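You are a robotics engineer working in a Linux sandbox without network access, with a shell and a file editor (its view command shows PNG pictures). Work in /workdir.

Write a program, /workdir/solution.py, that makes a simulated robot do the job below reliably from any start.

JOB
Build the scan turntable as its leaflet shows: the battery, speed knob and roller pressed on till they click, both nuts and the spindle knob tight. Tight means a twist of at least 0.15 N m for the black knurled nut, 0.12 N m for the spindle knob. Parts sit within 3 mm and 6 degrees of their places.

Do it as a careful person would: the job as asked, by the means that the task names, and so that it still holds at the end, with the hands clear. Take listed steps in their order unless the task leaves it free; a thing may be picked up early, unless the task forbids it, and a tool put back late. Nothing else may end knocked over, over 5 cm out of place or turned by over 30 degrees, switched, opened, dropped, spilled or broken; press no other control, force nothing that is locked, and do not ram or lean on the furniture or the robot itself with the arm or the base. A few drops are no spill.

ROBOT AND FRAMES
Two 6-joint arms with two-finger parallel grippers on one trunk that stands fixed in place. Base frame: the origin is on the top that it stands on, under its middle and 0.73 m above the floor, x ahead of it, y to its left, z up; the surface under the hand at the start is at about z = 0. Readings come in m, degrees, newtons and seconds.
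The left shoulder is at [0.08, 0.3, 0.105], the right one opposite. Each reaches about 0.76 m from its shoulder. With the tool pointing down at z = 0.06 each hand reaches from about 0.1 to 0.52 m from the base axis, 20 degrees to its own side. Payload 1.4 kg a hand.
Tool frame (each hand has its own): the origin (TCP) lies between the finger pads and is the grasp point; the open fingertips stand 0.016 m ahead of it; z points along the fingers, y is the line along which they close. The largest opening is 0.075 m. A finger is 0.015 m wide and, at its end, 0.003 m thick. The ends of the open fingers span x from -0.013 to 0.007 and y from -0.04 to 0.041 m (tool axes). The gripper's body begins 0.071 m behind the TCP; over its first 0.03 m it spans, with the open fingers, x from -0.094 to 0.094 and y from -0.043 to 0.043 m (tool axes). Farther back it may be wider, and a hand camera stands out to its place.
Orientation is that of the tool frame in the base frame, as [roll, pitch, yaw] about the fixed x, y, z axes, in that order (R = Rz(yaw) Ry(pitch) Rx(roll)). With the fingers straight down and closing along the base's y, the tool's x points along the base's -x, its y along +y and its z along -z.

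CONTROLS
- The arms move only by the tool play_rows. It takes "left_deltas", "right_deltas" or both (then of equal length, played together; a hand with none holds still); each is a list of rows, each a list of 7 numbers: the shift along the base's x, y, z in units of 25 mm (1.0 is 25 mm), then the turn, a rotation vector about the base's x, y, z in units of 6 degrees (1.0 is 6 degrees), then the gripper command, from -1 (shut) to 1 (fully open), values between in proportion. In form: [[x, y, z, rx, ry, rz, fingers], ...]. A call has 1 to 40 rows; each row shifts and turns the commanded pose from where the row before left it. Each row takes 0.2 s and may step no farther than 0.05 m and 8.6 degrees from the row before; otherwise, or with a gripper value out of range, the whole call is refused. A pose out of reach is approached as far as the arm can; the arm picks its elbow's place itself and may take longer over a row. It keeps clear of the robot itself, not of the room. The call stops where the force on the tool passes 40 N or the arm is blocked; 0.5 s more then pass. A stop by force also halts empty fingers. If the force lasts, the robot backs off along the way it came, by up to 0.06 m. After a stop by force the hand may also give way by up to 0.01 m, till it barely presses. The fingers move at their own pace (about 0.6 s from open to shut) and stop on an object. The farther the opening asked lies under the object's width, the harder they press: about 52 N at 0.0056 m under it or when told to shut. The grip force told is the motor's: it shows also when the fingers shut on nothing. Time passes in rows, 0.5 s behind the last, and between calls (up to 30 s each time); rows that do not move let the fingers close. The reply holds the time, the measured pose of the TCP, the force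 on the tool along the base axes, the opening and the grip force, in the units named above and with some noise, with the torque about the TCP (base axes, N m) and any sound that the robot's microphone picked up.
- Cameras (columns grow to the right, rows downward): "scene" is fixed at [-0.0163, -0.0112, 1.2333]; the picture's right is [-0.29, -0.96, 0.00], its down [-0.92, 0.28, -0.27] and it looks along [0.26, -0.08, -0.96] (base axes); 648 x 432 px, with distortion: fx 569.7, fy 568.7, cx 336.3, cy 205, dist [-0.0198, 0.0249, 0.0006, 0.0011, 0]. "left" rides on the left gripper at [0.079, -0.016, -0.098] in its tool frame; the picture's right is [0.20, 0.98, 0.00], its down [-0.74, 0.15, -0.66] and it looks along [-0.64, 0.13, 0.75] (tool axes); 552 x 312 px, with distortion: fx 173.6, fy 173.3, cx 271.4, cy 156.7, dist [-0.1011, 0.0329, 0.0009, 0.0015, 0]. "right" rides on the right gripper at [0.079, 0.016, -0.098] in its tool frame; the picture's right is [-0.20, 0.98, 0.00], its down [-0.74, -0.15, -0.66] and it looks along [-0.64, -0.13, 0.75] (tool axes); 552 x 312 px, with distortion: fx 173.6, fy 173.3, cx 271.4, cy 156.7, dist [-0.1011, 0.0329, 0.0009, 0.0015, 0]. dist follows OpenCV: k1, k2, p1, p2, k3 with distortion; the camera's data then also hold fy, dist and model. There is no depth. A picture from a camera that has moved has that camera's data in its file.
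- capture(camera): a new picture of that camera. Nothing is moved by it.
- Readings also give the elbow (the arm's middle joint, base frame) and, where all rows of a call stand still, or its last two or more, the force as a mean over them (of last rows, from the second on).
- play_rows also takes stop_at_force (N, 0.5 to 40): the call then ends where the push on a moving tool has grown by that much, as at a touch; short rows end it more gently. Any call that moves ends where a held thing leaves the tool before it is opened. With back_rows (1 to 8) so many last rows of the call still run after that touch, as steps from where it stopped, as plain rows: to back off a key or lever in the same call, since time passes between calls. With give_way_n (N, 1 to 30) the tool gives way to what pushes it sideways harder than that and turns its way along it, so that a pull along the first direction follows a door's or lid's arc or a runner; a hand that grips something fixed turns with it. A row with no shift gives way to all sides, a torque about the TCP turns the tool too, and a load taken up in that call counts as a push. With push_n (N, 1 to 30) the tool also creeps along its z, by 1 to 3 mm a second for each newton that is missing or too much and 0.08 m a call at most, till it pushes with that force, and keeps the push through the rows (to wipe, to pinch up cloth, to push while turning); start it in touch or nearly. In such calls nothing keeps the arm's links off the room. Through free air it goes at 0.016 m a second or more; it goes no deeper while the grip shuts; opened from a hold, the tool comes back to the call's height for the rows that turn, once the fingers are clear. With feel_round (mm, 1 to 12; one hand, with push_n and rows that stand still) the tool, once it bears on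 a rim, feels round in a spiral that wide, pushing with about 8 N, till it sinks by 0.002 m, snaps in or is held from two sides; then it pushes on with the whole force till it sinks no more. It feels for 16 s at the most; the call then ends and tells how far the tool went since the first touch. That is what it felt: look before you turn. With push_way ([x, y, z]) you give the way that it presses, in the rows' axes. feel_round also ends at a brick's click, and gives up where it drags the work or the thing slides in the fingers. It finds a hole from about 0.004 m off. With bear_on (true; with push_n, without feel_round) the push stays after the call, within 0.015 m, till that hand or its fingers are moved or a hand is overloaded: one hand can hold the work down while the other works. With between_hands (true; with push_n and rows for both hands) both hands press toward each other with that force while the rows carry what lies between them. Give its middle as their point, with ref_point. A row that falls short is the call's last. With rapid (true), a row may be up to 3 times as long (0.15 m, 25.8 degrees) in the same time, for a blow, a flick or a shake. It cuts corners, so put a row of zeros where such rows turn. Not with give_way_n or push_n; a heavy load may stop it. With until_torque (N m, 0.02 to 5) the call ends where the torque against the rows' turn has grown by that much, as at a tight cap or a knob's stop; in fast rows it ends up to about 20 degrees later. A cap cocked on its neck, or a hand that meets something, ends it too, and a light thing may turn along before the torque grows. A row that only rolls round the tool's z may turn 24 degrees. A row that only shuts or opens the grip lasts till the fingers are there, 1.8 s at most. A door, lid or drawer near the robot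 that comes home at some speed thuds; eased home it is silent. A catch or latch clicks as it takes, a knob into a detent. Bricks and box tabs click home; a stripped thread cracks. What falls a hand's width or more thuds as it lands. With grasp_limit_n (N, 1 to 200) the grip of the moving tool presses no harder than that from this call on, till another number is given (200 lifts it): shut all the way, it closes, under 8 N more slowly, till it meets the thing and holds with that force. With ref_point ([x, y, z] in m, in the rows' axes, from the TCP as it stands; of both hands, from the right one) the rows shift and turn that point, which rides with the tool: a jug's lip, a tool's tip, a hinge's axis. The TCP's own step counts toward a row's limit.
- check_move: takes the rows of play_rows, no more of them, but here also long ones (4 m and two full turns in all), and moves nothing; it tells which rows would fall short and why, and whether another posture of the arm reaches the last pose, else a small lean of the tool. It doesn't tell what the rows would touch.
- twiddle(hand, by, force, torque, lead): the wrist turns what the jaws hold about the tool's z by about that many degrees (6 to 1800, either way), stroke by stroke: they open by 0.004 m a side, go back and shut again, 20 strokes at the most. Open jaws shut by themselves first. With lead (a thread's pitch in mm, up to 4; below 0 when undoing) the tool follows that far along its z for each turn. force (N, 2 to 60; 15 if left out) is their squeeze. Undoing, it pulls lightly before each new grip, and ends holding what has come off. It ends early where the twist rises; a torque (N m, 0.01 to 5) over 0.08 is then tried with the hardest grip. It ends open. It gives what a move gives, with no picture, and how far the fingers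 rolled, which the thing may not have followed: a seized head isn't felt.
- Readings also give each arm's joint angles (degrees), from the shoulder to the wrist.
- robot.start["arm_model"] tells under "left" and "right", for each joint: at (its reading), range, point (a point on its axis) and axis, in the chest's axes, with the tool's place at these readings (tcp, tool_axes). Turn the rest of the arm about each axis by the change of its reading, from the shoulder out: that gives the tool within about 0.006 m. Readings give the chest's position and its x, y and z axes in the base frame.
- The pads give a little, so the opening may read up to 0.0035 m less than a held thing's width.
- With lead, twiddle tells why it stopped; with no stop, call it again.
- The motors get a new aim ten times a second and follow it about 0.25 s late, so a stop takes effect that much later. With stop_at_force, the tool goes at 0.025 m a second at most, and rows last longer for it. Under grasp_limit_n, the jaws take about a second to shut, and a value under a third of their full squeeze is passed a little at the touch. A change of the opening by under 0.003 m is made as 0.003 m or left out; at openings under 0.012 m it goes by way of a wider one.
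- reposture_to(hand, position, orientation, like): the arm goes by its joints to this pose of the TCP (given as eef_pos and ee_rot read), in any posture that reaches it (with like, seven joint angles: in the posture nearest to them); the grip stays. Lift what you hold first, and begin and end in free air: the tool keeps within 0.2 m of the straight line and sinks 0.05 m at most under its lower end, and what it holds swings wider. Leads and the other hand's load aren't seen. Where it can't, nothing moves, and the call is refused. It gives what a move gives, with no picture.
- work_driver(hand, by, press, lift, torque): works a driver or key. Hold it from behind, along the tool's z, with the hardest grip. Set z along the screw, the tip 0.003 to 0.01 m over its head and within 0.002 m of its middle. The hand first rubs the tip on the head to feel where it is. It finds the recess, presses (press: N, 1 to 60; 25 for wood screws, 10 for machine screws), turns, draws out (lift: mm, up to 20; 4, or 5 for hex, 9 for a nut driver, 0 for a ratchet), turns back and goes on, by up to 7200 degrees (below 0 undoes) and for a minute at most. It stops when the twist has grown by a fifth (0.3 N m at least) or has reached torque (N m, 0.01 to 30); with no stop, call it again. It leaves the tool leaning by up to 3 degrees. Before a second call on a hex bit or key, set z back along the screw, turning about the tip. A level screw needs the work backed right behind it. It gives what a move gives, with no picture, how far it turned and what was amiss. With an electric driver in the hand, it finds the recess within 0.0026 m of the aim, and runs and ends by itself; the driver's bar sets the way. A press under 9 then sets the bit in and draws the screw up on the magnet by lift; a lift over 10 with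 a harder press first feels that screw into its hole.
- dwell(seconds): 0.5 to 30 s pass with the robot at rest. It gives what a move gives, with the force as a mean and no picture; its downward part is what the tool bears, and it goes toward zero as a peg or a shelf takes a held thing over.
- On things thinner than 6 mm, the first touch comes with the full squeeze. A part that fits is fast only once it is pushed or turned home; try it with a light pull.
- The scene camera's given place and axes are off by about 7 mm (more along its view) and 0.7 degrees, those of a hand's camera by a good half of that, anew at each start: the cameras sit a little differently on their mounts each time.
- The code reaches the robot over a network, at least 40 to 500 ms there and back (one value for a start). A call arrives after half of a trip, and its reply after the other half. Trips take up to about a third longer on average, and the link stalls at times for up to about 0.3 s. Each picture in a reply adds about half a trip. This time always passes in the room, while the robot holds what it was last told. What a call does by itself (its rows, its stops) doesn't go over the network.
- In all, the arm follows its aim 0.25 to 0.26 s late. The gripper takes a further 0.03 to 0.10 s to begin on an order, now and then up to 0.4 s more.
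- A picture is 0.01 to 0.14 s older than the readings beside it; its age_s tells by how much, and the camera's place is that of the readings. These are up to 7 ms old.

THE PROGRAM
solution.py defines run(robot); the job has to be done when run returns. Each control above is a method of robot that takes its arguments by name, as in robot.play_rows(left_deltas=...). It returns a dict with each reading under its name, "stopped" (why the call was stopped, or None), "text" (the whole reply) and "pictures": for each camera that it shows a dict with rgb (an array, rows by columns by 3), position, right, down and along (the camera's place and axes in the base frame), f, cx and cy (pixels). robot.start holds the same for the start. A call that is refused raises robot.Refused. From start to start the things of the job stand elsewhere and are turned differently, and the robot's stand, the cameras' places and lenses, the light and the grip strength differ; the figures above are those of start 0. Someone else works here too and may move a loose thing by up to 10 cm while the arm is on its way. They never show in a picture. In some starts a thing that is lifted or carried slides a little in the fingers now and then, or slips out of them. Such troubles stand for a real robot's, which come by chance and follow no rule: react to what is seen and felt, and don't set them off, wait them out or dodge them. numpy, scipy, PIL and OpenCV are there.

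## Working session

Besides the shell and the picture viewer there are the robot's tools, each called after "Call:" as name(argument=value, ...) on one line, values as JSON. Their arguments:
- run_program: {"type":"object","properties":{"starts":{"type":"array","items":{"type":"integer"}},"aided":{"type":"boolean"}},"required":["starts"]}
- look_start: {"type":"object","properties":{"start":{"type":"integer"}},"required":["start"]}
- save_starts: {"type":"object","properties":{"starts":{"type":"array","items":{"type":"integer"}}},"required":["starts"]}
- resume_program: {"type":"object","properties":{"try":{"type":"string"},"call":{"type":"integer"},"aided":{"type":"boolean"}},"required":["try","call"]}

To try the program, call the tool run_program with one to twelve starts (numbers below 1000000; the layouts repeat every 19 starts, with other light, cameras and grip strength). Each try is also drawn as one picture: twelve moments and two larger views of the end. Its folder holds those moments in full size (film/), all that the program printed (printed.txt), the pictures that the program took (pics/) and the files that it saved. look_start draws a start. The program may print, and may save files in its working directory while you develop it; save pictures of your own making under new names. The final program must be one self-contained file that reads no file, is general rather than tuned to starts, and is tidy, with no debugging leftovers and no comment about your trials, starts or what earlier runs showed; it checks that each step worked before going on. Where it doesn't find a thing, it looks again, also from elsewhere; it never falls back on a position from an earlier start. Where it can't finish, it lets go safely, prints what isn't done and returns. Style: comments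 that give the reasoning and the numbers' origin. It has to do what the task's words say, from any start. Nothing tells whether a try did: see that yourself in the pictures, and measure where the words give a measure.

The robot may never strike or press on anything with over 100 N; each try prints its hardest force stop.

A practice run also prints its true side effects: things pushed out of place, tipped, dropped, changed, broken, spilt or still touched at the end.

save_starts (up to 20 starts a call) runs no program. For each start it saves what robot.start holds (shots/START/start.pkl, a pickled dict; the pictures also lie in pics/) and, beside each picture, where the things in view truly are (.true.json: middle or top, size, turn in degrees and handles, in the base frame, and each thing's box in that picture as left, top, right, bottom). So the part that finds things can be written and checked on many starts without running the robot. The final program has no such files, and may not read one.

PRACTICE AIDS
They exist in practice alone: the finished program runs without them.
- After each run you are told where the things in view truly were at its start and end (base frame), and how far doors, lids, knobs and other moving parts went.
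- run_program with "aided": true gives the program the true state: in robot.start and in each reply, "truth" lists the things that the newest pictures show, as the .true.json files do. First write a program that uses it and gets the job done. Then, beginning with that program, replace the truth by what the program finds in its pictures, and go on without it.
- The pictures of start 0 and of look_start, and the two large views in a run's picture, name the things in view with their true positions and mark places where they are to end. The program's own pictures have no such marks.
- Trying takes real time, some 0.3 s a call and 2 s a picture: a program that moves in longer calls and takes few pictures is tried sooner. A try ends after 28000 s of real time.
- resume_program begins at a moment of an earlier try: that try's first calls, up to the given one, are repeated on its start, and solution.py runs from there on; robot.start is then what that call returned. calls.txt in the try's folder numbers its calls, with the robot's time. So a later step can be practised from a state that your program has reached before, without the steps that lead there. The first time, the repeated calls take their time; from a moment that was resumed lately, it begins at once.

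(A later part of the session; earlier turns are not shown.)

Call:
run_program(starts=[20,22,23,25,28,29,30,32,34,35,36,37], aided=true)

```text
start 20: the program ran to its end; ended at 1161 s after 532 calls; force stops 0; side effects: none; picture: runs/031_start20/film.png
truly, at the start (base frame, m): turntable base middle [0.4, -0.063, 0.048], turned -93.0 degrees; speed controller middle [0.37, 0.174, 0.016], turned -123.0 degrees; can motor middle [0.271, 0.282, 0.02], turned -177.0 degrees; idler wheel middle [0.495, 0.321, 0.006], turned -9.0 degrees; drum wheel middle [0.152, -0.034, 0.011], turned 179.0 degrees; ball post middle [0.262, -0.161, 0.026], turned 161.0 degrees; ball post middle [0.17, -0.173, 0.026], turned 39.0 degrees; motor bridge middle [0.25, 0.059, 0.005], turned -99.0 degrees; scan platter middle [0.447, -0.305, 0.011], turned -89.0 degrees; marker peg middle [0.19, -0.113, 0.022], turned -154.0 degrees; marker peg middle [0.521, -0.105, 0.022], turned -133.0 degrees; marker peg middle [0.207, -0.217, 0.022], turned -118.0 degrees; battery pack middle [0.488, 0.148, 0.01], turned -135.0 degrees; speed knob middle [0.266, 0.172, 0.008], turned -125.0 degrees; drive roller middle [0.284, 0.123, 0.007], turned -73.0 degrees; black knurled nut middle [0.099, 0.175, 0.008], turned 135.0 degrees
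truly, at the end (base frame, m): turntable base middle [0.4, -0.063, 0.048], turned -92.0 degrees; speed controller middle [0.37, 0.025, 0.03], turned 88.0 degrees; can motor middle [0.402, -0.035, 0.034], turned -148.0 degrees; idler wheel middle [0.4, -0.065, 0.05], turned -56.0 degrees; drum wheel middle [0.398, -0.115, 0.055], turned 161.0 degrees; ball post middle [0.396, -0.163, 0.04], turned 113.0 degrees; ball post middle [0.358, -0.09, 0.04], turned 126.0 degrees; ball post middle [0.44, -0.093, 0.04], turned -21.0 degrees; motor bridge middle [0.402, -0.034, 0.063], turned -92.0 degrees; scan platter middle [0.447, -0.305, 0.011], turned -89.0 degrees; marker peg middle [0.521, -0.105, 0.022], turned -133.0 degrees; marker peg middle [0.207, -0.217, 0.022], turned -118.0 degrees; battery pack middle [0.442, 0.023, 0.024], turned 88.0 degrees; speed knob middle [0.37, 0.025, 0.043], turned -6.0 degrees; black knurled nut middle [0.099, 0.175, 0.008], turned 135.0 degrees; black knurled nut middle [0.359, -0.033, 0.076], turned 126.0 degrees
40 ller l p3 m94; 63 tery l p2; 87 otor l p1 m85; 109 knob l p1; 132 ller r p9; 178 dler l p1 m85; 200 drum r p1 m75; 225 post r p1 m76; 248 post r p1 m79; [284 582] route lacks 4
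270 post r p7 m76; 300 idge r p1 m85; Trying anew: out of reach.
Trying anew: out of reach.
Trying anew: out of reach.
[348 684] route lacks 3
324 nut rl p5 s20 T0.38; Trying anew: out of reach.
[495 1110] route lacks 5
Trying anew: out of reach.
Trying anew: out of reach.
Trying anew: out of reach.
Trying anew: out of reach.
485 nut rrr p0; GAVE UP
wall 929 calls 532 sim 1161

start 22: the program ran to its end; ended at 1965 s after 884 calls; force stops 0; side effects: none; picture: runs/031_start22/film.png
truly, at the start (base frame, m): turntable base middle [0.355, -0.084, 0.048], turned -92.0 degrees; speed controller middle [0.102, -0.038, 0.016], turned -68.0 degrees; can motor middle [0.188, 0.021, 0.02], turned -149.0 degrees; idler wheel middle [0.437, 0.181, 0.006], turned 63.0 degrees; drum wheel middle [0.187, 0.217, 0.011], turned 169.0 degrees; ball post middle [0.161, -0.404, 0.026], turned 99.0 degrees; ball post middle [0.244, 0.007, 0.026], turned 56.0 degrees; ball post middle [0.228, -0.195, 0.026], turned -5.0 degrees; motor bridge middle [0.456, 0.273, 0.005], turned -48.0 degrees; scan platter middle [0.406, -0.376, 0.011], turned -87.0 degrees; marker peg middle [0.409, -0.241, 0.022], turned -24.0 degrees; marker peg middle [0.265, -0.453, 0.022], turned -73.0 degrees; battery pack middle [0.326, 0.128, 0.01], turned -161.0 degrees; speed knob middle [0.172, -0.203, 0.008], turned -141.0 degrees; drive roller middle [0.134, 0.156, 0.007], turned 87.0 degrees; black knurled nut middle [0.269, 0.074, 0.008], turned -20.0 degrees
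truly, at the end (base frame, m): turntable base middle [0.353, -0.083, 0.048], turned -92.0 degrees; speed controller middle [0.322, 0.006, 0.03], turned -92.0 degrees; idler wheel middle [0.353, -0.085, 0.05], turned 46.0 degrees; drum wheel middle [0.352, -0.135, 0.055], turned 154.0 degrees; ball post middle [0.311, -0.11, 0.04], turned -53.0 degrees; ball post middle [0.35, -0.183, 0.04], turned 25.0 degrees; ball post middle [0.394, -0.112, 0.04], turned -22.0 degrees; motor bridge middle [0.353, -0.055, 0.063], turned -92.0 degrees; scan platter middle [0.351, -0.135, 0.077], turned -88.0 degrees; marker peg middle [0.353, -0.183, 0.094], turned 141.0 degrees; marker peg middle [0.393, -0.11, 0.094], turned -38.0 degrees; marker peg middle [0.309, -0.112, 0.094], turned 32.0 degrees; battery pack middle [0.394, 0.003, 0.024], turned 88.0 degrees; speed knob middle [0.322, 0.006, 0.043], turned -122.0 degrees; black knurled nut middle [0.397, -0.056, 0.076], turned -127.0 degrees; black knurled nut middle [0.311, -0.053, 0.076], turned -37.0 degrees
38 ller l p2 m91; 60 tery l p3; Trying anew: the motor is not where it was seen.
86 otor rr p1 m62,76; 122 knob l p1; 145 ller r p1; 173 dler l p1 m72; 195 drum r p1 m89; 228 post r p1 m73; 253 post r p1 m83; 276 post r p1 m76; 376 idge l p1 m90; 398 nut r p2 s20 T0.34; 530 nut r p2 s18 T0.28; 660 tter r p1 m87; 686 knob r p2 s17 T0.49; 807  peg r p3 m91; 834  peg r p1 m90; 858  peg r p1 m87; wall 1469 calls 884 sim 1965

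start 23: the program ran to its end; ended at 1028 s after 506 calls; force stops 0; side effects: none; picture: runs/031_start23/film.png
truly, at the start (base frame, m): turntable base middle [0.407, -0.045, 0.048], turned -90.0 degrees; speed controller middle [0.297, 0.291, 0.016], turned 103.0 degrees; can motor middle [0.305, -0.152, 0.02], turned -147.0 degrees; idler wheel middle [0.535, 0.243, 0.006], turned -38.0 degrees; drum wheel middle [0.377, 0.129, 0.011], turned 12.0 degrees; ball post middle [0.472, -0.354, 0.026], turned 89.0 degrees; ball post middle [0.13, -0.345, 0.026], turned 121.0 degrees; ball post middle [0.139, -0.302, 0.026], turned 163.0 degrees; motor bridge middle [0.15, 0.05, 0.005], turned -70.0 degrees; scan platter middle [0.586, -0.337, 0.011], turned 91.0 degrees; marker peg middle [0.265, -0.075, 0.022], turned -26.0 degrees; marker peg middle [0.466, -0.394, 0.022], turned 132.0 degrees; marker peg middle [0.252, 0.057, 0.022], turned 55.0 degrees; battery pack middle [0.438, 0.292, 0.01], turned -19.0 degrees; speed knob middle [0.463, 0.136, 0.008], turned 121.0 degrees; drive roller middle [0.227, 0.197, 0.007], turned 142.0 degrees
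truly, at the end (base frame, m): turntable base middle [0.407, -0.045, 0.048], turned -90.0 degrees; speed controller middle [0.373, 0.042, 0.03], turned 90.0 degrees; can motor middle [0.407, -0.016, 0.034], turned -117.0 degrees; idler wheel middle [0.407, -0.047, 0.05], turned -52.0 degrees; drum wheel middle [0.407, -0.097, 0.055], turned 12.0 degrees; ball post middle [0.407, -0.145, 0.04], turned -105.0 degrees; ball post middle [0.13, -0.345, 0.026], turned 121.0 degrees; ball post middle [0.139, -0.302, 0.026], turned 163.0 degrees; motor bridge middle [0.15, 0.05, 0.005], turned -70.0 degrees; scan platter middle [0.586, -0.337, 0.011], turned 91.0 degrees; marker peg middle [0.265, -0.075, 0.022], turned -26.0 degrees; marker peg middle [0.466, -0.394, 0.022], turned 132.0 degrees; battery pack middle [0.445, 0.043, 0.024], turned -90.0 degrees; drive roller middle [0.407, -0.016, 0.05], turned -112.0 degrees; black knurled nut middle [0.504, -0.118, 0.008], turned -15.0 degrees; black knurled nut middle [0.478, -0.265, 0.008], turned -127.0 degrees
42 ller l p1 m91; Trying anew: the battery is not between the fingers.
Trying anew: the battery is not where it was seen.
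66 tery lll p2; 308 otor r p1 m72; 331 knob l p17; 380 ller l p1; 403 dler l p1 m77; 425 drum r p1 m79; 450 post r p8 m73; Trying anew: out of reach.
Trying anew: out of reach.
Trying anew: out of reach.
Trying anew: out of reach.
Trying anew: out of reach.
484 post r p0; GAVE UP
wall 830 calls 506 sim 1028

start 25: the program ran to its end; ended at 1009 s after 507 calls; force stops 0; side effects: none; picture: runs/031_start25/film.png
truly, at the start (base frame, m): turntable base middle [0.403, 0.0, 0.048], turned 88.0 degrees; speed controller middle [0.441, 0.404, 0.016], turned 6.0 degrees; can motor middle [0.154, 0.257, 0.02], turned 60.0 degrees; idler wheel middle [0.554, 0.297, 0.006], turned 159.0 degrees; drum wheel middle [0.286, 0.197, 0.011], turned 113.0 degrees; ball post middle [0.24, -0.298, 0.026], turned -13.0 degrees; ball post middle [0.097, -0.099, 0.026], turned -116.0 degrees; ball post middle [0.441, -0.324, 0.026], turned -159.0 degrees; motor bridge middle [0.434, 0.257, 0.005], turned 109.0 degrees; scan platter middle [0.453, -0.21, 0.011], turned -89.0 degrees; marker peg middle [0.512, -0.093, 0.022], turned 46.0 degrees; marker peg middle [0.315, -0.338, 0.022], turned 68.0 degrees; marker peg middle [0.281, -0.1, 0.022], turned -125.0 degrees; battery pack middle [0.243, 0.069, 0.01], turned -23.0 degrees; speed knob middle [0.333, 0.339, 0.008], turned 68.0 degrees; drive roller middle [0.196, -0.053, 0.007], turned -143.0 degrees
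truly, at the end (base frame, m): turntable base middle [0.403, 0.0, 0.048], turned 88.0 degrees; speed controller middle [0.435, -0.088, 0.03], turned -92.0 degrees; can motor middle [0.154, 0.257, 0.02], turned 60.0 degrees; idler wheel middle [0.554, 0.297, 0.006], turned 159.0 degrees; drum wheel middle [0.286, 0.197, 0.011], turned 113.0 degrees; ball post middle [0.24, -0.298, 0.026], turned -13.0 degrees; ball post middle [0.097, -0.099, 0.026], turned -116.0 degrees; ball post middle [0.441, -0.324, 0.026], turned -159.0 degrees; motor bridge middle [0.434, 0.257, 0.005], turned 109.0 degrees; scan platter middle [0.453, -0.21, 0.011], turned -89.0 degrees; marker peg middle [0.512, -0.093, 0.022], turned 46.0 degrees; marker peg middle [0.315, -0.338, 0.022], turned 68.0 degrees; marker peg middle [0.281, -0.1, 0.022], turned -125.0 degrees; battery pack middle [0.502, -0.146, 0.026], turned 40.0 degrees; speed knob middle [0.333, 0.339, 0.008], turned 68.0 degrees; drive roller middle [0.196, -0.053, 0.007], turned -143.0 degrees
40 ller l p1 m95; Trying anew: stopped in row 14 (right hand): the held thing left the tool; the commanded pose is now the measured one.
Trying anew: no grip takes the battery to its place.
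Trying anew: no loose battery is to be seen.
Trying anew: no loose battery is to be seen.
Trying anew: no loose battery is to be seen.
62 tery r p0; GAVE UP
wall 927 calls 507 sim 1009

start 28: the program ran to its end; ended at 2327 s after 952 calls; force stops 0; side effects: none; picture: runs/031_start28/film.png
truly, at the start (base frame, m): turntable base middle [0.403, 0.002, 0.048], turned -85.0 degrees; speed controller middle [0.208, -0.048, 0.016], turned 179.0 degrees; can motor middle [0.499, -0.216, 0.02], turned 121.0 degrees; idler wheel middle [0.554, 0.24, 0.006], turned -143.0 degrees; drum wheel middle [0.386, 0.26, 0.011], turned -90.0 degrees; ball post middle [0.407, -0.392, 0.026], turned 79.0 degrees; ball post middle [0.434, -0.263, 0.026], turned 2.0 degrees; ball post middle [0.211, -0.304, 0.026], turned 22.0 degrees; motor bridge middle [0.243, 0.261, 0.005], turned 72.0 degrees; scan platter middle [0.548, -0.351, 0.011], turned 158.0 degrees; marker peg middle [0.389, -0.174, 0.022], turned 114.0 degrees; marker peg middle [0.219, -0.233, 0.022], turned 169.0 degrees; marker peg middle [0.262, -0.374, 0.022], turned -64.0 degrees; battery pack middle [0.178, 0.045, 0.01], turned 94.0 degrees; speed knob middle [0.488, 0.252, 0.008], turned 72.0 degrees; drive roller middle [0.139, 0.124, 0.007], turned 48.0 degrees
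truly, at the end (base frame, m): turntable base middle [0.403, 0.003, 0.048], turned -85.0 degrees; speed controller middle [0.361, 0.088, 0.03], turned 95.0 degrees; can motor middle [0.401, 0.031, 0.034], turned 171.0 degrees; idler wheel middle [0.403, 0.001, 0.05], turned 147.0 degrees; drum wheel middle [0.407, -0.049, 0.055], turned -71.0 degrees; ball post middle [0.411, -0.096, 0.04], turned -141.0 degrees; ball post middle [0.447, -0.021, 0.04], turned 96.0 degrees; ball post middle [0.364, -0.028, 0.04], turned -153.0 degrees; motor bridge middle [0.4, 0.032, 0.063], turned 95.0 degrees; scan platter middle [0.408, -0.049, 0.077], turned 155.0 degrees; marker peg middle [0.447, -0.021, 0.094], turned 103.0 degrees; marker peg middle [0.412, -0.096, 0.094], turned 53.0 degrees; marker peg middle [0.364, -0.029, 0.094], turned 152.0 degrees; battery pack middle [0.434, 0.094, 0.024], turned 95.0 degrees; speed knob middle [0.361, 0.088, 0.043], turned 35.0 degrees; black knurled nut middle [0.358, 0.028, 0.076], turned -24.0 degrees
38 ller l p1 m93; 60 tery l p3; 85 otor r p1 r1 m72; Trying anew: the speed knob does not go into its place.
115 knob ll p26; 202 ller l p1; 225 dler l p1 m79; 250 drum l p1 m83; [288 560] route lacks 4
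273 post r p1 m71; 297 post r p1 m78; 323 post r p1 m74; Trying anew: stopped in row 1 (left hand): the held thing left the tool; the commanded pose is now the measured one.
346 idge ll p1 m92; 383 nut l p2 s18 T0.28; 513 nut r p13 s27 T0.34; 719 tter r p1 m79; 746 knob r p2 s17 T0.66; 867  peg r p9 m78; 906  peg r p1 m75; 928  peg r p1 m79; wall 1703 calls 952 sim 2326

start 29: the program ran to its end; ended at 2179 s after 1022 calls; force stops 0; side effects: none; picture: runs/031_start29/film.png
truly, at the start (base frame, m): turntable base middle [0.407, -0.095, 0.048], turned -90.0 degrees; speed controller middle [0.613, 0.206, 0.016], turned 68.0 degrees; can motor middle [0.45, 0.082, 0.02], turned 118.0 degrees; idler wheel middle [0.382, 0.165, 0.006], turned 105.0 degrees; drum wheel middle [0.09, 0.109, 0.011], turned -166.0 degrees; ball post middle [0.285, -0.124, 0.026], turned -21.0 degrees; ball post middle [0.144, -0.293, 0.026], turned -128.0 degrees; ball post middle [0.449, -0.255, 0.026], turned 160.0 degrees; motor bridge middle [0.507, 0.303, 0.005], turned 99.0 degrees; scan platter middle [0.521, -0.399, 0.011], turned 11.0 degrees; marker peg middle [0.276, -0.165, 0.022], turned -60.0 degrees; marker peg middle [0.248, -0.037, 0.022], turned -36.0 degrees; marker peg middle [0.195, -0.346, 0.022], turned 170.0 degrees; battery pack middle [0.322, 0.081, 0.01], turned 55.0 degrees; speed knob middle [0.142, -0.196, 0.008], turned 11.0 degrees; drive roller middle [0.258, -0.211, 0.007], turned 113.0 degrees
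truly, at the end (base frame, m): turntable base middle [0.406, -0.095, 0.048], turned -90.0 degrees; speed controller middle [0.372, -0.007, 0.03], turned 91.0 degrees; can motor middle [0.406, -0.066, 0.034], turned 72.0 degrees; idler wheel middle [0.406, -0.096, 0.05], turned 106.0 degrees; ball post middle [0.365, -0.123, 0.04], turned 37.0 degrees; motor bridge middle [0.405, -0.066, 0.063], turned 90.0 degrees; scan platter middle [0.406, -0.146, 0.077], turned 34.0 degrees; marker peg middle [0.363, -0.125, 0.094], turned -59.0 degrees; marker peg middle [0.446, -0.12, 0.094], turned -47.0 degrees; marker peg middle [0.43, -0.233, 0.007], turned -83.0 degrees; battery pack middle [0.444, -0.007, 0.024], turned 90.0 degrees; speed knob middle [0.372, -0.007, 0.043], turned -17.0 degrees; black knurled nut middle [0.449, -0.066, 0.076], turned -136.0 degrees; black knurled nut middle [0.363, -0.066, 0.076], turned 26.0 degrees; spindle knob middle [0.406, -0.147, 0.097], turned 138.0 degrees; turntable leaflet middle [0.64, -0.069, 0.133], turned -91.0 degrees
40 ller l p1 m92; 65 tery r p7; Trying anew: the motor is not where it was seen.
97 otor ll p8 m63; [155 348] route lacks 5
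143 knob l p1; 168 ller r p1; 192 dler l p4 m74; 217 drum r p1 m84; 247 post r p1 m75; 270 post r p1 m91; 294 post r p2 m62,72; 324 idge l p1 m88; 349 nut r p2 s18 T0.28; 477 nut r p2 s22 T0.35; 627 tter r p1 m84; 657 knob r p2 s18 T0.52; 785  peg r p1 m81; 807  peg r p1 m84; Trying anew: the marker peg does not sit in its place.
Trying anew: the marker peg is not where it was seen.
Trying anew: the marker peg is not between the fingers.
Trying anew: the fingers did not close on the marker peg.
Trying anew: the marker peg is not where it was seen.
829  peg rrrrr p1 r3 m47,26,35; GAVE UP
wall 1687 calls 1022 sim 2179

start 30: the program ran to its end; ended at 1283 s after 551 calls; force stops 0; side effects: none; picture: runs/031_start30/film.png
truly, at the start (base frame, m): turntable base middle [0.407, -0.045, 0.048], turned -90.0 degrees; speed controller middle [0.426, 0.158, 0.016], turned -93.0 degrees; can motor middle [0.358, 0.196, 0.02], turned 146.0 degrees; idler wheel middle [0.522, 0.318, 0.006], turned 29.0 degrees; drum wheel middle [0.391, 0.326, 0.011], turned -58.0 degrees; ball post middle [0.314, -0.409, 0.026], turned 8.0 degrees; ball post middle [0.211, -0.34, 0.026], turned 118.0 degrees; ball post middle [0.193, -0.289, 0.026], turned 11.0 degrees; motor bridge middle [0.103, 0.084, 0.005], turned 176.0 degrees; scan platter middle [0.478, -0.349, 0.011], turned -69.0 degrees; marker peg middle [0.502, -0.15, 0.022], turned -179.0 degrees; marker peg middle [0.137, -0.219, 0.022], turned 45.0 degrees; marker peg middle [0.51, -0.202, 0.022], turned -42.0 degrees; battery pack middle [0.269, 0.283, 0.01], turned -86.0 degrees; speed knob middle [0.117, -0.042, 0.008], turned -55.0 degrees; drive roller middle [0.225, 0.05, 0.007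], turned -14.0 degrees
truly, at the end (base frame, m): turntable base middle [0.407, -0.044, 0.048], turned -90.0 degrees; speed controller middle [0.373, 0.044, 0.03], turned -90.0 degrees; can motor middle [0.407, -0.016, 0.034], turned 11.0 degrees; idler wheel middle [0.407, -0.046, 0.05], turned -76.0 degrees; drum wheel middle [0.407, -0.096, 0.055], turned -131.0 degrees; ball post middle [0.408, -0.144, 0.04], turned -125.0 degrees; ball post middle [0.449, -0.072, 0.04], turned -150.0 degrees; ball post middle [0.366, -0.073, 0.04], turned 102.0 degrees; motor bridge middle [0.407, -0.016, 0.063], turned 90.0 degrees; scan platter middle [0.478, -0.349, 0.011], turned -69.0 degrees; marker peg middle [0.502, -0.15, 0.022], turned -179.0 degrees; marker peg middle [0.137, -0.219, 0.022], turned 45.0 degrees; marker peg middle [0.51, -0.202, 0.022], turned -42.0 degrees; battery pack middle [0.445, 0.044, 0.024], turned 91.0 degrees; speed knob middle [0.373, 0.044, 0.043], turned 35.0 degrees; black knurled nut middle [0.45, -0.015, 0.082], turned 79.0 degrees
39 ller l p2 m94; 63 tery l p2; [104 244] route lacks 3
90 otor l p2 m79; 116 knob l p1; 140 ller r p1; 165 dler l p1 m83; Trying anew: the drum is not where it was seen.
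189 drum ll p1 m90; [233 500] route lacks 4
220 post r p1 m76; 243 post r p1 m81; 268 post r p1 m80; 291 idge r p1 m91; 319 nut r p2 s18 T0.33; Trying anew: the left arm cannot reach there.
Trying anew: the left arm cannot reach there.
Trying anew: the left arm cannot reach there.
Trying anew: the left arm cannot reach there.
Trying anew: the left arm cannot reach there.
461 nut l p11 s2 T-0.04 m87,88,88,87; GAVE UP
wall 981 calls 551 sim 1283

start 32: the program ran to its end; ended at 2937 s after 1281 calls; force stops 0; side effects: none; picture: runs/031_start32/film.png
truly, at the start (base frame, m): turntable base middle [0.375, -0.063, 0.048], turned -98.0 degrees; speed controller middle [0.159, 0.001, 0.016], turned -24.0 degrees; can motor middle [0.443, 0.144, 0.02], turned 108.0 degrees; idler wheel middle [0.347, 0.21, 0.006], turned -22.0 degrees; drum wheel middle [0.2, 0.234, 0.011], turned 107.0 degrees; ball post middle [0.141, -0.37, 0.026], turned 157.0 degrees; ball post middle [0.262, -0.451, 0.026], turned 153.0 degrees; ball post middle [0.204, -0.091, 0.026], turned -101.0 degrees; motor bridge middle [0.511, 0.222, 0.005], turned -94.0 degrees; scan platter middle [0.4, -0.336, 0.011], turned -5.0 degrees; marker peg middle [0.478, -0.452, 0.022], turned -2.0 degrees; marker peg middle [0.089, -0.033, 0.022], turned -102.0 degrees; marker peg middle [0.256, -0.077, 0.022], turned -63.0 degrees; battery pack middle [0.201, 0.105, 0.01], turned 81.0 degrees; speed knob middle [0.238, 0.04, 0.008], turned 139.0 degrees; drive roller middle [0.23, -0.215, 0.007], turned -8.0 degrees
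truly, at the end (base frame, m): turntable base middle [0.375, -0.063, 0.048], turned -98.0 degrees; speed controller middle [0.354, 0.029, 0.03], turned -98.0 degrees; idler wheel middle [0.375, -0.065, 0.05], turned -135.0 degrees; motor bridge middle [0.38, -0.033, 0.063], turned -98.0 degrees; scan platter middle [0.369, -0.114, 0.077], turned 22.0 degrees; marker peg middle [0.362, -0.161, 0.094], turned 109.0 degrees; marker peg middle [0.331, -0.084, 0.094], turned -95.0 degrees; marker peg middle [0.413, -0.096, 0.094], turned -87.0 degrees; battery pack middle [0.425, 0.019, 0.024], turned 82.0 degrees; speed knob middle [0.354, 0.029, 0.043], turned 175.0 degrees; black knurled nut middle [0.337, -0.028, 0.076], turned -136.0 degrees; black knurled nut middle [0.422, -0.04, 0.076], turned -8.0 degrees; spindle knob middle [0.368, -0.114, 0.097], turned -59.0 degrees; brass thumb nut middle [0.212, 0.535, 0.008], turned -90.0 degrees; rubber fingertip middle [0.192, 0.46, 0.011], turned -90.0 degrees; gripper finger middle [0.266, 0.445, 0.031], turned -90.0 degrees
40 ller l p1 m93; 63 tery l p4; 93 otor l p2 m71; Trying anew: the speed knob does not go into its place.
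124 knob ll p25 r1; 213 ller r p1; 237 dler l p2 m77; 260 drum r p1 m86; 289 post r p1 m74; 315 post r p1 m87; Trying anew: the ball post is not where it was seen.
Trying anew: the ball post is not where it was seen.
Trying anew: the ball post is not where it was seen.
337 post lllr p1 m87; 516 idge l p1 m91; 540 nut r p2 s18 T0.29; 676 nut r p2 s22 T0.37; 825 tter r p1 m76; Trying anew: out of reach.
Trying anew: out of reach.
Trying anew: out of reach.
Trying anew: out of reach.
849 knob lr p2 s52 T0.54; 1209  peg r p1 m92; 1232  peg r p1 m91; 1255  peg r p1 m87; wall 2073 calls 1281 sim 2936

start 34: the program ran to its end; ended at 2172 s after 946 calls; force stops 0; side effects: none; picture: runs/031_start34/film.png
truly, at the start (base frame, m): turntable base middle [0.407, -0.245, 0.048], turned -90.0 degrees; can motor middle [0.253, -0.077, 0.02], turned 64.0 degrees; idler wheel middle [0.605, 0.041, 0.006], turned 176.0 degrees; ball post middle [0.282, -0.164, 0.026], turned 64.0 degrees; ball post middle [0.547, -0.525, 0.026], turned 80.0 degrees; ball post middle [0.511, -0.344, 0.026], turned 100.0 degrees; motor bridge middle [0.44, -0.008, 0.005], turned -148.0 degrees; scan platter middle [0.447, -0.516, 0.011], turned -95.0 degrees; marker peg middle [0.49, -0.397, 0.022], turned 49.0 degrees; marker peg middle [0.211, -0.419, 0.022], turned -62.0 degrees; marker peg middle [0.167, -0.486, 0.022], turned -35.0 degrees; battery pack middle [0.23, -0.238, 0.01], turned 106.0 degrees; speed knob middle [0.281, -0.266, 0.008], turned 110.0 degrees; drive roller middle [0.141, -0.276, 0.007], turned 166.0 degrees; black knurled nut middle [0.513, -0.263, 0.008], turned 73.0 degrees; black knurled nut middle [0.252, -0.313, 0.008], turned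 -106.0 degrees
truly, at the end (base frame, m): turntable base middle [0.405, -0.244, 0.048], turned -90.0 degrees; speed controller middle [0.371, -0.156, 0.03], turned -90.0 degrees; drum wheel middle [0.405, -0.296, 0.055], turned -169.0 degrees; ball post middle [0.405, -0.344, 0.04], turned -147.0 degrees; ball post middle [0.363, -0.272, 0.04], turned 115.0 degrees; motor bridge middle [0.404, -0.215, 0.063], turned 90.0 degrees; scan platter middle [0.405, -0.295, 0.077], turned -87.0 degrees; marker peg middle [0.445, -0.269, 0.094], turned 53.0 degrees; marker peg middle [0.407, -0.343, 0.094], turned -122.0 degrees; marker peg middle [0.362, -0.274, 0.094], turned -140.0 degrees; speed knob middle [0.371, -0.156, 0.043], turned -86.0 degrees; black knurled nut middle [0.362, -0.215, 0.076], turned -6.0 degrees; black knurled nut middle [0.448, -0.215, 0.076], turned -76.0 degrees; spindle knob middle [0.405, -0.296, 0.097], turned 41.0 degrees; rack guide middle [0.352, 0.595, 0.007], turned -94.0 degrees; gripper finger middle [0.316, 0.295, 0.031], turned -90.0 degrees
Trying anew: out of reach.
38 ller r p1 m88; 119 tery r p2; 145 otor r p1 m70; 171 knob r p1; [209 438] route lacks 6
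[223 474] route lacks 6
[225 482] route lacks 6
196 ller r p10; Trying anew: the idler is not between the fingers.
Trying anew: the idler is not where it was seen.
238 dler lllr p1 m76; 304 drum r p1 m82; 333 post r p1 m78; 357 post r p1 m77; 383 post r p1 m75; 428 idge r p1 m88; 456 nut r p2 s20 T0.33; 592 nut r p4 s18 T0.33; 722 tter r p1 m74; 749 knob r p3 s17 T0.68; 874  peg r p1 m96; 898  peg r p1 m73; 921  peg r p1 m84; wall 1673 calls 946 sim 2171

start 35: the program ran to its end; ended at 2080 s after 887 calls; force stops 0; side effects: none; picture: runs/031_start35/film.png
truly, at the start (base frame, m): turntable base middle [0.439, -0.145, 0.048], turned -94.0 degrees; speed controller middle [0.16, -0.291, 0.016], turned 134.0 degrees; can motor middle [0.457, 0.034, 0.02], turned 36.0 degrees; idler wheel middle [0.416, 0.178, 0.006], turned 1.0 degrees; drum wheel middle [0.304, 0.0, 0.011], turned -93.0 degrees; ball post middle [0.278, -0.188, 0.026], turned 39.0 degrees; ball post middle [0.114, -0.45, 0.026], turned 110.0 degrees; motor bridge middle [0.514, 0.155, 0.005], turned -176.0 degrees; scan platter middle [0.462, -0.384, 0.011], turned -85.0 degrees; marker peg middle [0.359, -0.51, 0.022], turned 176.0 degrees; marker peg middle [0.326, -0.261, 0.022], turned 19.0 degrees; marker peg middle [0.149, -0.235, 0.022], turned 147.0 degrees; battery pack middle [0.223, -0.092, 0.01], turned 121.0 degrees; speed knob middle [0.114, -0.194, 0.008], turned 59.0 degrees; drive roller middle [0.386, 0.109, 0.007], turned 100.0 degrees; black knurled nut middle [0.31, 0.114, 0.008], turned -17.0 degrees
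truly, at the end (base frame, m): turntable base middle [0.439, -0.145, 0.048], turned -94.0 degrees; speed controller middle [0.412, -0.055, 0.03], turned 86.0 degrees; can motor middle [0.441, -0.116, 0.034], turned 74.0 degrees; idler wheel middle [0.439, -0.147, 0.05], turned 42.0 degrees; ball post middle [0.396, -0.17, 0.04], turned -74.0 degrees; motor bridge middle [0.441, -0.116, 0.063], turned -94.0 degrees; scan platter middle [0.435, -0.197, 0.077], turned -91.0 degrees; marker peg middle [0.477, -0.173, 0.094], turned -112.0 degrees; marker peg middle [0.394, -0.172, 0.094], turned 123.0 degrees; marker peg middle [0.435, -0.244, 0.094], turned 26.0 degrees; battery pack middle [0.483, -0.06, 0.024], turned 86.0 degrees; speed knob middle [0.412, -0.055, 0.043], turned 158.0 degrees; black knurled nut middle [0.398, -0.113, 0.076], turned -51.0 degrees; black knurled nut middle [0.484, -0.12, 0.076], turned 80.0 degrees; spindle knob middle [0.435, -0.197, 0.097], turned -105.0 degrees; depth camera lead middle [-0.012, -0.743, 0.039]
42 ller rr p1 m94; Trying anew: the battery is not between the fingers.
87 tery rr p2; 124 otor r p3 m75; [166 372] route lacks 5
153 knob r p1; 179 ller r p2; 206 dler r p1 m78; 232 drum r p1 m83; 257 post r p1 m75; 279 post r p1 m86; [334 676] route lacks 4
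320 post r p1 m79; 344 idge lr p1 m92; 388 nut r p2 s22 T0.30; 528 nut r p3 s18 T0.31; 659 tter r p1 m83; 686 knob r p2 s17 T0.62; 811  peg r p4 m91; 836  peg r p1 m82,87; [873 2058] route lacks 3
861  peg r p1 m93; wall 1606 calls 887 sim 2080

start 36: the program ran to its end; ended at 388 s after 161 calls; force stops 0; side effects: none; picture: runs/031_start36/film.png
truly, at the start (base frame, m): turntable base middle [0.411, -0.149, 0.048], turned -90.0 degrees; speed controller middle [0.308, 0.113, 0.016], turned 73.0 degrees; can motor middle [0.489, 0.072, 0.02], turned 13.0 degrees; idler wheel middle [0.239, 0.048, 0.006], turned 179.0 degrees; drum wheel middle [0.284, -0.14, 0.011], turned -24.0 degrees; ball post middle [0.514, -0.06, 0.026], turned 32.0 degrees; ball post middle [0.228, -0.448, 0.026], turned -156.0 degrees; ball post middle [0.254, -0.265, 0.026], turned -17.0 degrees; motor bridge middle [0.404, 0.17, 0.005], turned -50.0 degrees; scan platter middle [0.445, -0.401, 0.011], turned -93.0 degrees; marker peg middle [0.256, -0.21, 0.022], turned 82.0 degrees; marker peg middle [0.178, -0.167, 0.022], turned -138.0 degrees; battery pack middle [0.537, 0.204, 0.01], turned -38.0 degrees; speed knob middle [0.139, -0.24, 0.008], turned -20.0 degrees; drive roller middle [0.196, -0.265, 0.007], turned -54.0 degrees; black knurled nut middle [0.368, 0.015, 0.008], turned -48.0 degrees
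truly, at the end (base frame, m): turntable base middle [0.411, -0.149, 0.048], turned -90.0 degrees; speed controller middle [0.378, -0.061, 0.03], turned 90.0 degrees; can motor middle [0.411, -0.12, 0.034], turned -17.0 degrees; idler wheel middle [0.239, 0.048, 0.006], turned 179.0 degrees; drum wheel middle [0.284, -0.14, 0.011], turned -24.0 degrees; ball post middle [0.514, -0.06, 0.026], turned 32.0 degrees; ball post middle [0.228, -0.448, 0.026], turned -156.0 degrees; ball post middle [0.214, -0.273, 0.009], turned 159.0 degrees; motor bridge middle [0.404, 0.17, 0.005], turned -50.0 degrees; scan platter middle [0.445, -0.401, 0.011], turned -93.0 degrees; marker peg middle [0.256, -0.21, 0.022], turned 82.0 degrees; marker peg middle [0.182, -0.355, 0.022], turned 99.0 degrees; marker peg middle [0.178, -0.167, 0.022], turned -138.0 degrees; battery pack middle [0.449, -0.061, 0.024], turned -90.0 degrees; speed knob middle [0.139, -0.24, 0.008], turned -20.0 degrees; drive roller middle [0.192, -0.263, 0.007], turned -55.0 degrees
42 ller r p1 m92; 66 tery l p2; 95 otor l p1 m67,73,77; Trying anew: out of reach.
Trying anew: out of reach.
Trying anew: out of reach.
[144 340] route lacks 8
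Trying anew: out of reach.
[154 366] route lacks 6
Trying anew: out of reach.
128 knob rrr p0; GAVE UP
wall 405 calls 161 sim 388

start 37: the program ran to its end; ended at 2346 s after 797 calls; force stops 0; side effects: none; picture: runs/031_start37/film.png
truly, at the start (base frame, m): turntable base middle [0.401, -0.058, 0.048], turned -94.0 degrees; speed controller middle [0.197, 0.16, 0.016], turned -113.0 degrees; can motor middle [0.456, 0.203, 0.02], turned 64.0 degrees; idler wheel middle [0.316, 0.297, 0.006], turned 33.0 degrees; drum wheel middle [0.343, 0.136, 0.011], turned -115.0 degrees; ball post middle [0.23, -0.145, 0.026], turned 109.0 degrees; ball post middle [0.254, -0.299, 0.026], turned -124.0 degrees; ball post middle [0.139, -0.267, 0.026], turned 54.0 degrees; motor bridge middle [0.516, 0.309, 0.005], turned -166.0 degrees; scan platter middle [0.494, -0.357, 0.011], turned 88.0 degrees; marker peg middle [0.168, 0.04, 0.022], turned 30.0 degrees; marker peg middle [0.272, 0.011, 0.022], turned 74.0 degrees; marker peg middle [0.319, -0.396, 0.022], turned 79.0 degrees; battery pack middle [0.124, 0.121, 0.01], turned 169.0 degrees; speed knob middle [0.425, 0.114, 0.008], turned 175.0 degrees; drive roller middle [0.206, 0.03, 0.007], turned -103.0 degrees
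truly, at the end (base frame, m): turntable base middle [0.401, -0.057, 0.048], turned -94.0 degrees; speed controller middle [0.372, 0.033, 0.03], turned -93.0 degrees; idler wheel middle [0.4, -0.059, 0.05], turned 59.0 degrees; ball post middle [0.358, -0.082, 0.04], turned -159.0 degrees; motor bridge middle [0.402, -0.028, 0.063], turned -93.0 degrees; scan platter middle [0.398, -0.109, 0.077], turned 148.0 degrees; marker peg middle [0.168, 0.04, 0.022], turned 30.0 degrees; marker peg middle [0.272, 0.011, 0.022], turned 74.0 degrees; marker peg middle [0.319, -0.396, 0.022], turned 79.0 degrees; battery pack middle [0.444, 0.028, 0.024], turned 87.0 degrees; speed knob middle [0.372, 0.033, 0.043], turned -176.0 degrees; black knurled nut middle [0.445, -0.031, 0.076], turned -59.0 degrees; black knurled nut middle [0.36, -0.025, 0.076], turned 156.0 degrees; spindle knob middle [0.398, -0.109, 0.102], turned -25.0 degrees; turntable leaflet middle [0.646, -0.045, 0.133], turned -90.0 degrees; depth camera lead middle [-0.012, -0.643, 0.039]
40 ller r p1 m94; 64 tery l p4; [115 304] route lacks 4
[117 307] route lacks 4
[121 315] route lacks 4
102 otor l p1 m57,73,87; 145 knob l p1; 169 ller r p23; 224 dler l p1 m74; 246 drum r p1 m90; [289 699] route lacks 4
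276 post r p1 m77; 298 post r p2 m80; Trying anew: out of reach.
Trying anew: out of reach.
[347 820] route lacks 6
322 post rr p1 m84; 358 idge l p1 m86; 380 nut r p2 s20 T0.34; 519 nut l p2 s22 T0.37; 690 tter r p1 m86; Trying anew: out of reach.
Trying anew: the left arm cannot reach there.
Trying anew: the left arm cannot reach there.
Trying anew: the left arm cannot reach there.
Trying anew: the left arm cannot reach there.
714 knob ll p6 s1 T0.06 m85,83,78; GAVE UP
wall 1544 calls 797 sim 2346
```

```bash
cd /workdir/dev; ls; wc -l src/*; ls ../runs
```

```text
V.pkl
V2.pkl
V3.pkl
V4.pkl
aid.py
aim.py
bba.py
bfit.py
bt.py
build.py
cal17.pkl
col.py
dims.py
dims1.pkl
e1.py
e2.py
e3.py
e4.py
e5.py
ed.py
ffit.py
fke.py
fr.py
kin.py
lg.py
lib.py
mock.py
mot.py
old
rec.py
refit.py
sh.py
slack.pkl
src
src_ctx5
sv.py
t1.py
t10.py
t11.py
t12.py
t13.py
t14.py
t15.py
t16.py
t17.py
t18.py
t19.py
t2.py
t20.py
t21.py
t22.py
t23.py
t24.py
t25.py
t26.py
t27.py
t28.py
t29.py
t3.py
t30.py
t31.py
t32.py
t33.py
t34.py
t35.py
t36.py
t37.py
t38.py
t39.py
t4.py
t40.py
t41.py
t42.pkl
t42.py
t43.py
t44.py
t45.pkl
t45.py
t46.py
t47.py
t48.py
t49.py
t5.py
t50.py
t51.py
t52.py
t53.py
t54.py
t55.py
t56.py
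t57.py
t58.py
t59.py
t6.py
t60.py
t61.py
t62.py
t63.py
t64.py
t65.py
t66.py
t67.py
t68.py
t69.py
t7.py
t70.py
t8.py
t9.py
tl.py
vis.py
vw.py
x1.py
x2.py
x20.py
x3.py
x4.py
x5.py
x6.py
x7.py
xl.py
y1.py
y2.py
   128 src/a_head.py
   174 src/b_shapes.py
    91 src/c_kit.py
   169 src/d_view.py
   168 src/e_kin.py
   142 src/e_scan.py
   275 src/f_arm.py
    79 src/g_calib.py
   209 src/h_table.py
   112 src/i_plan.py
   276 src/j_hand.py
   334 src/k_job.py
  2157 total
002_start4
003_start0
004_start4
005_start17
005_start4
006_start17
007_start17
008_start17
008_start4
009_start17
009_start4
010_start17
011_start3
012_start17
013_start3
014_start17
014_start3
015_start17
016_start17
017_start17
018_start5
019_start1
019_start6
019_start9
021_start2
022_start2
023_start12
023_start2
023_start7
024_start12
024_start2
024_start7
025_start7
026_start7
027_start0
027_start12
027_start5
027_start8
028_start8
029_start8
030_start8
031_start20
031_start22
031_start23
031_start25
031_start28
031_start29
031_start30
031_start32
031_start34
031_start35
031_start36
031_start37
```

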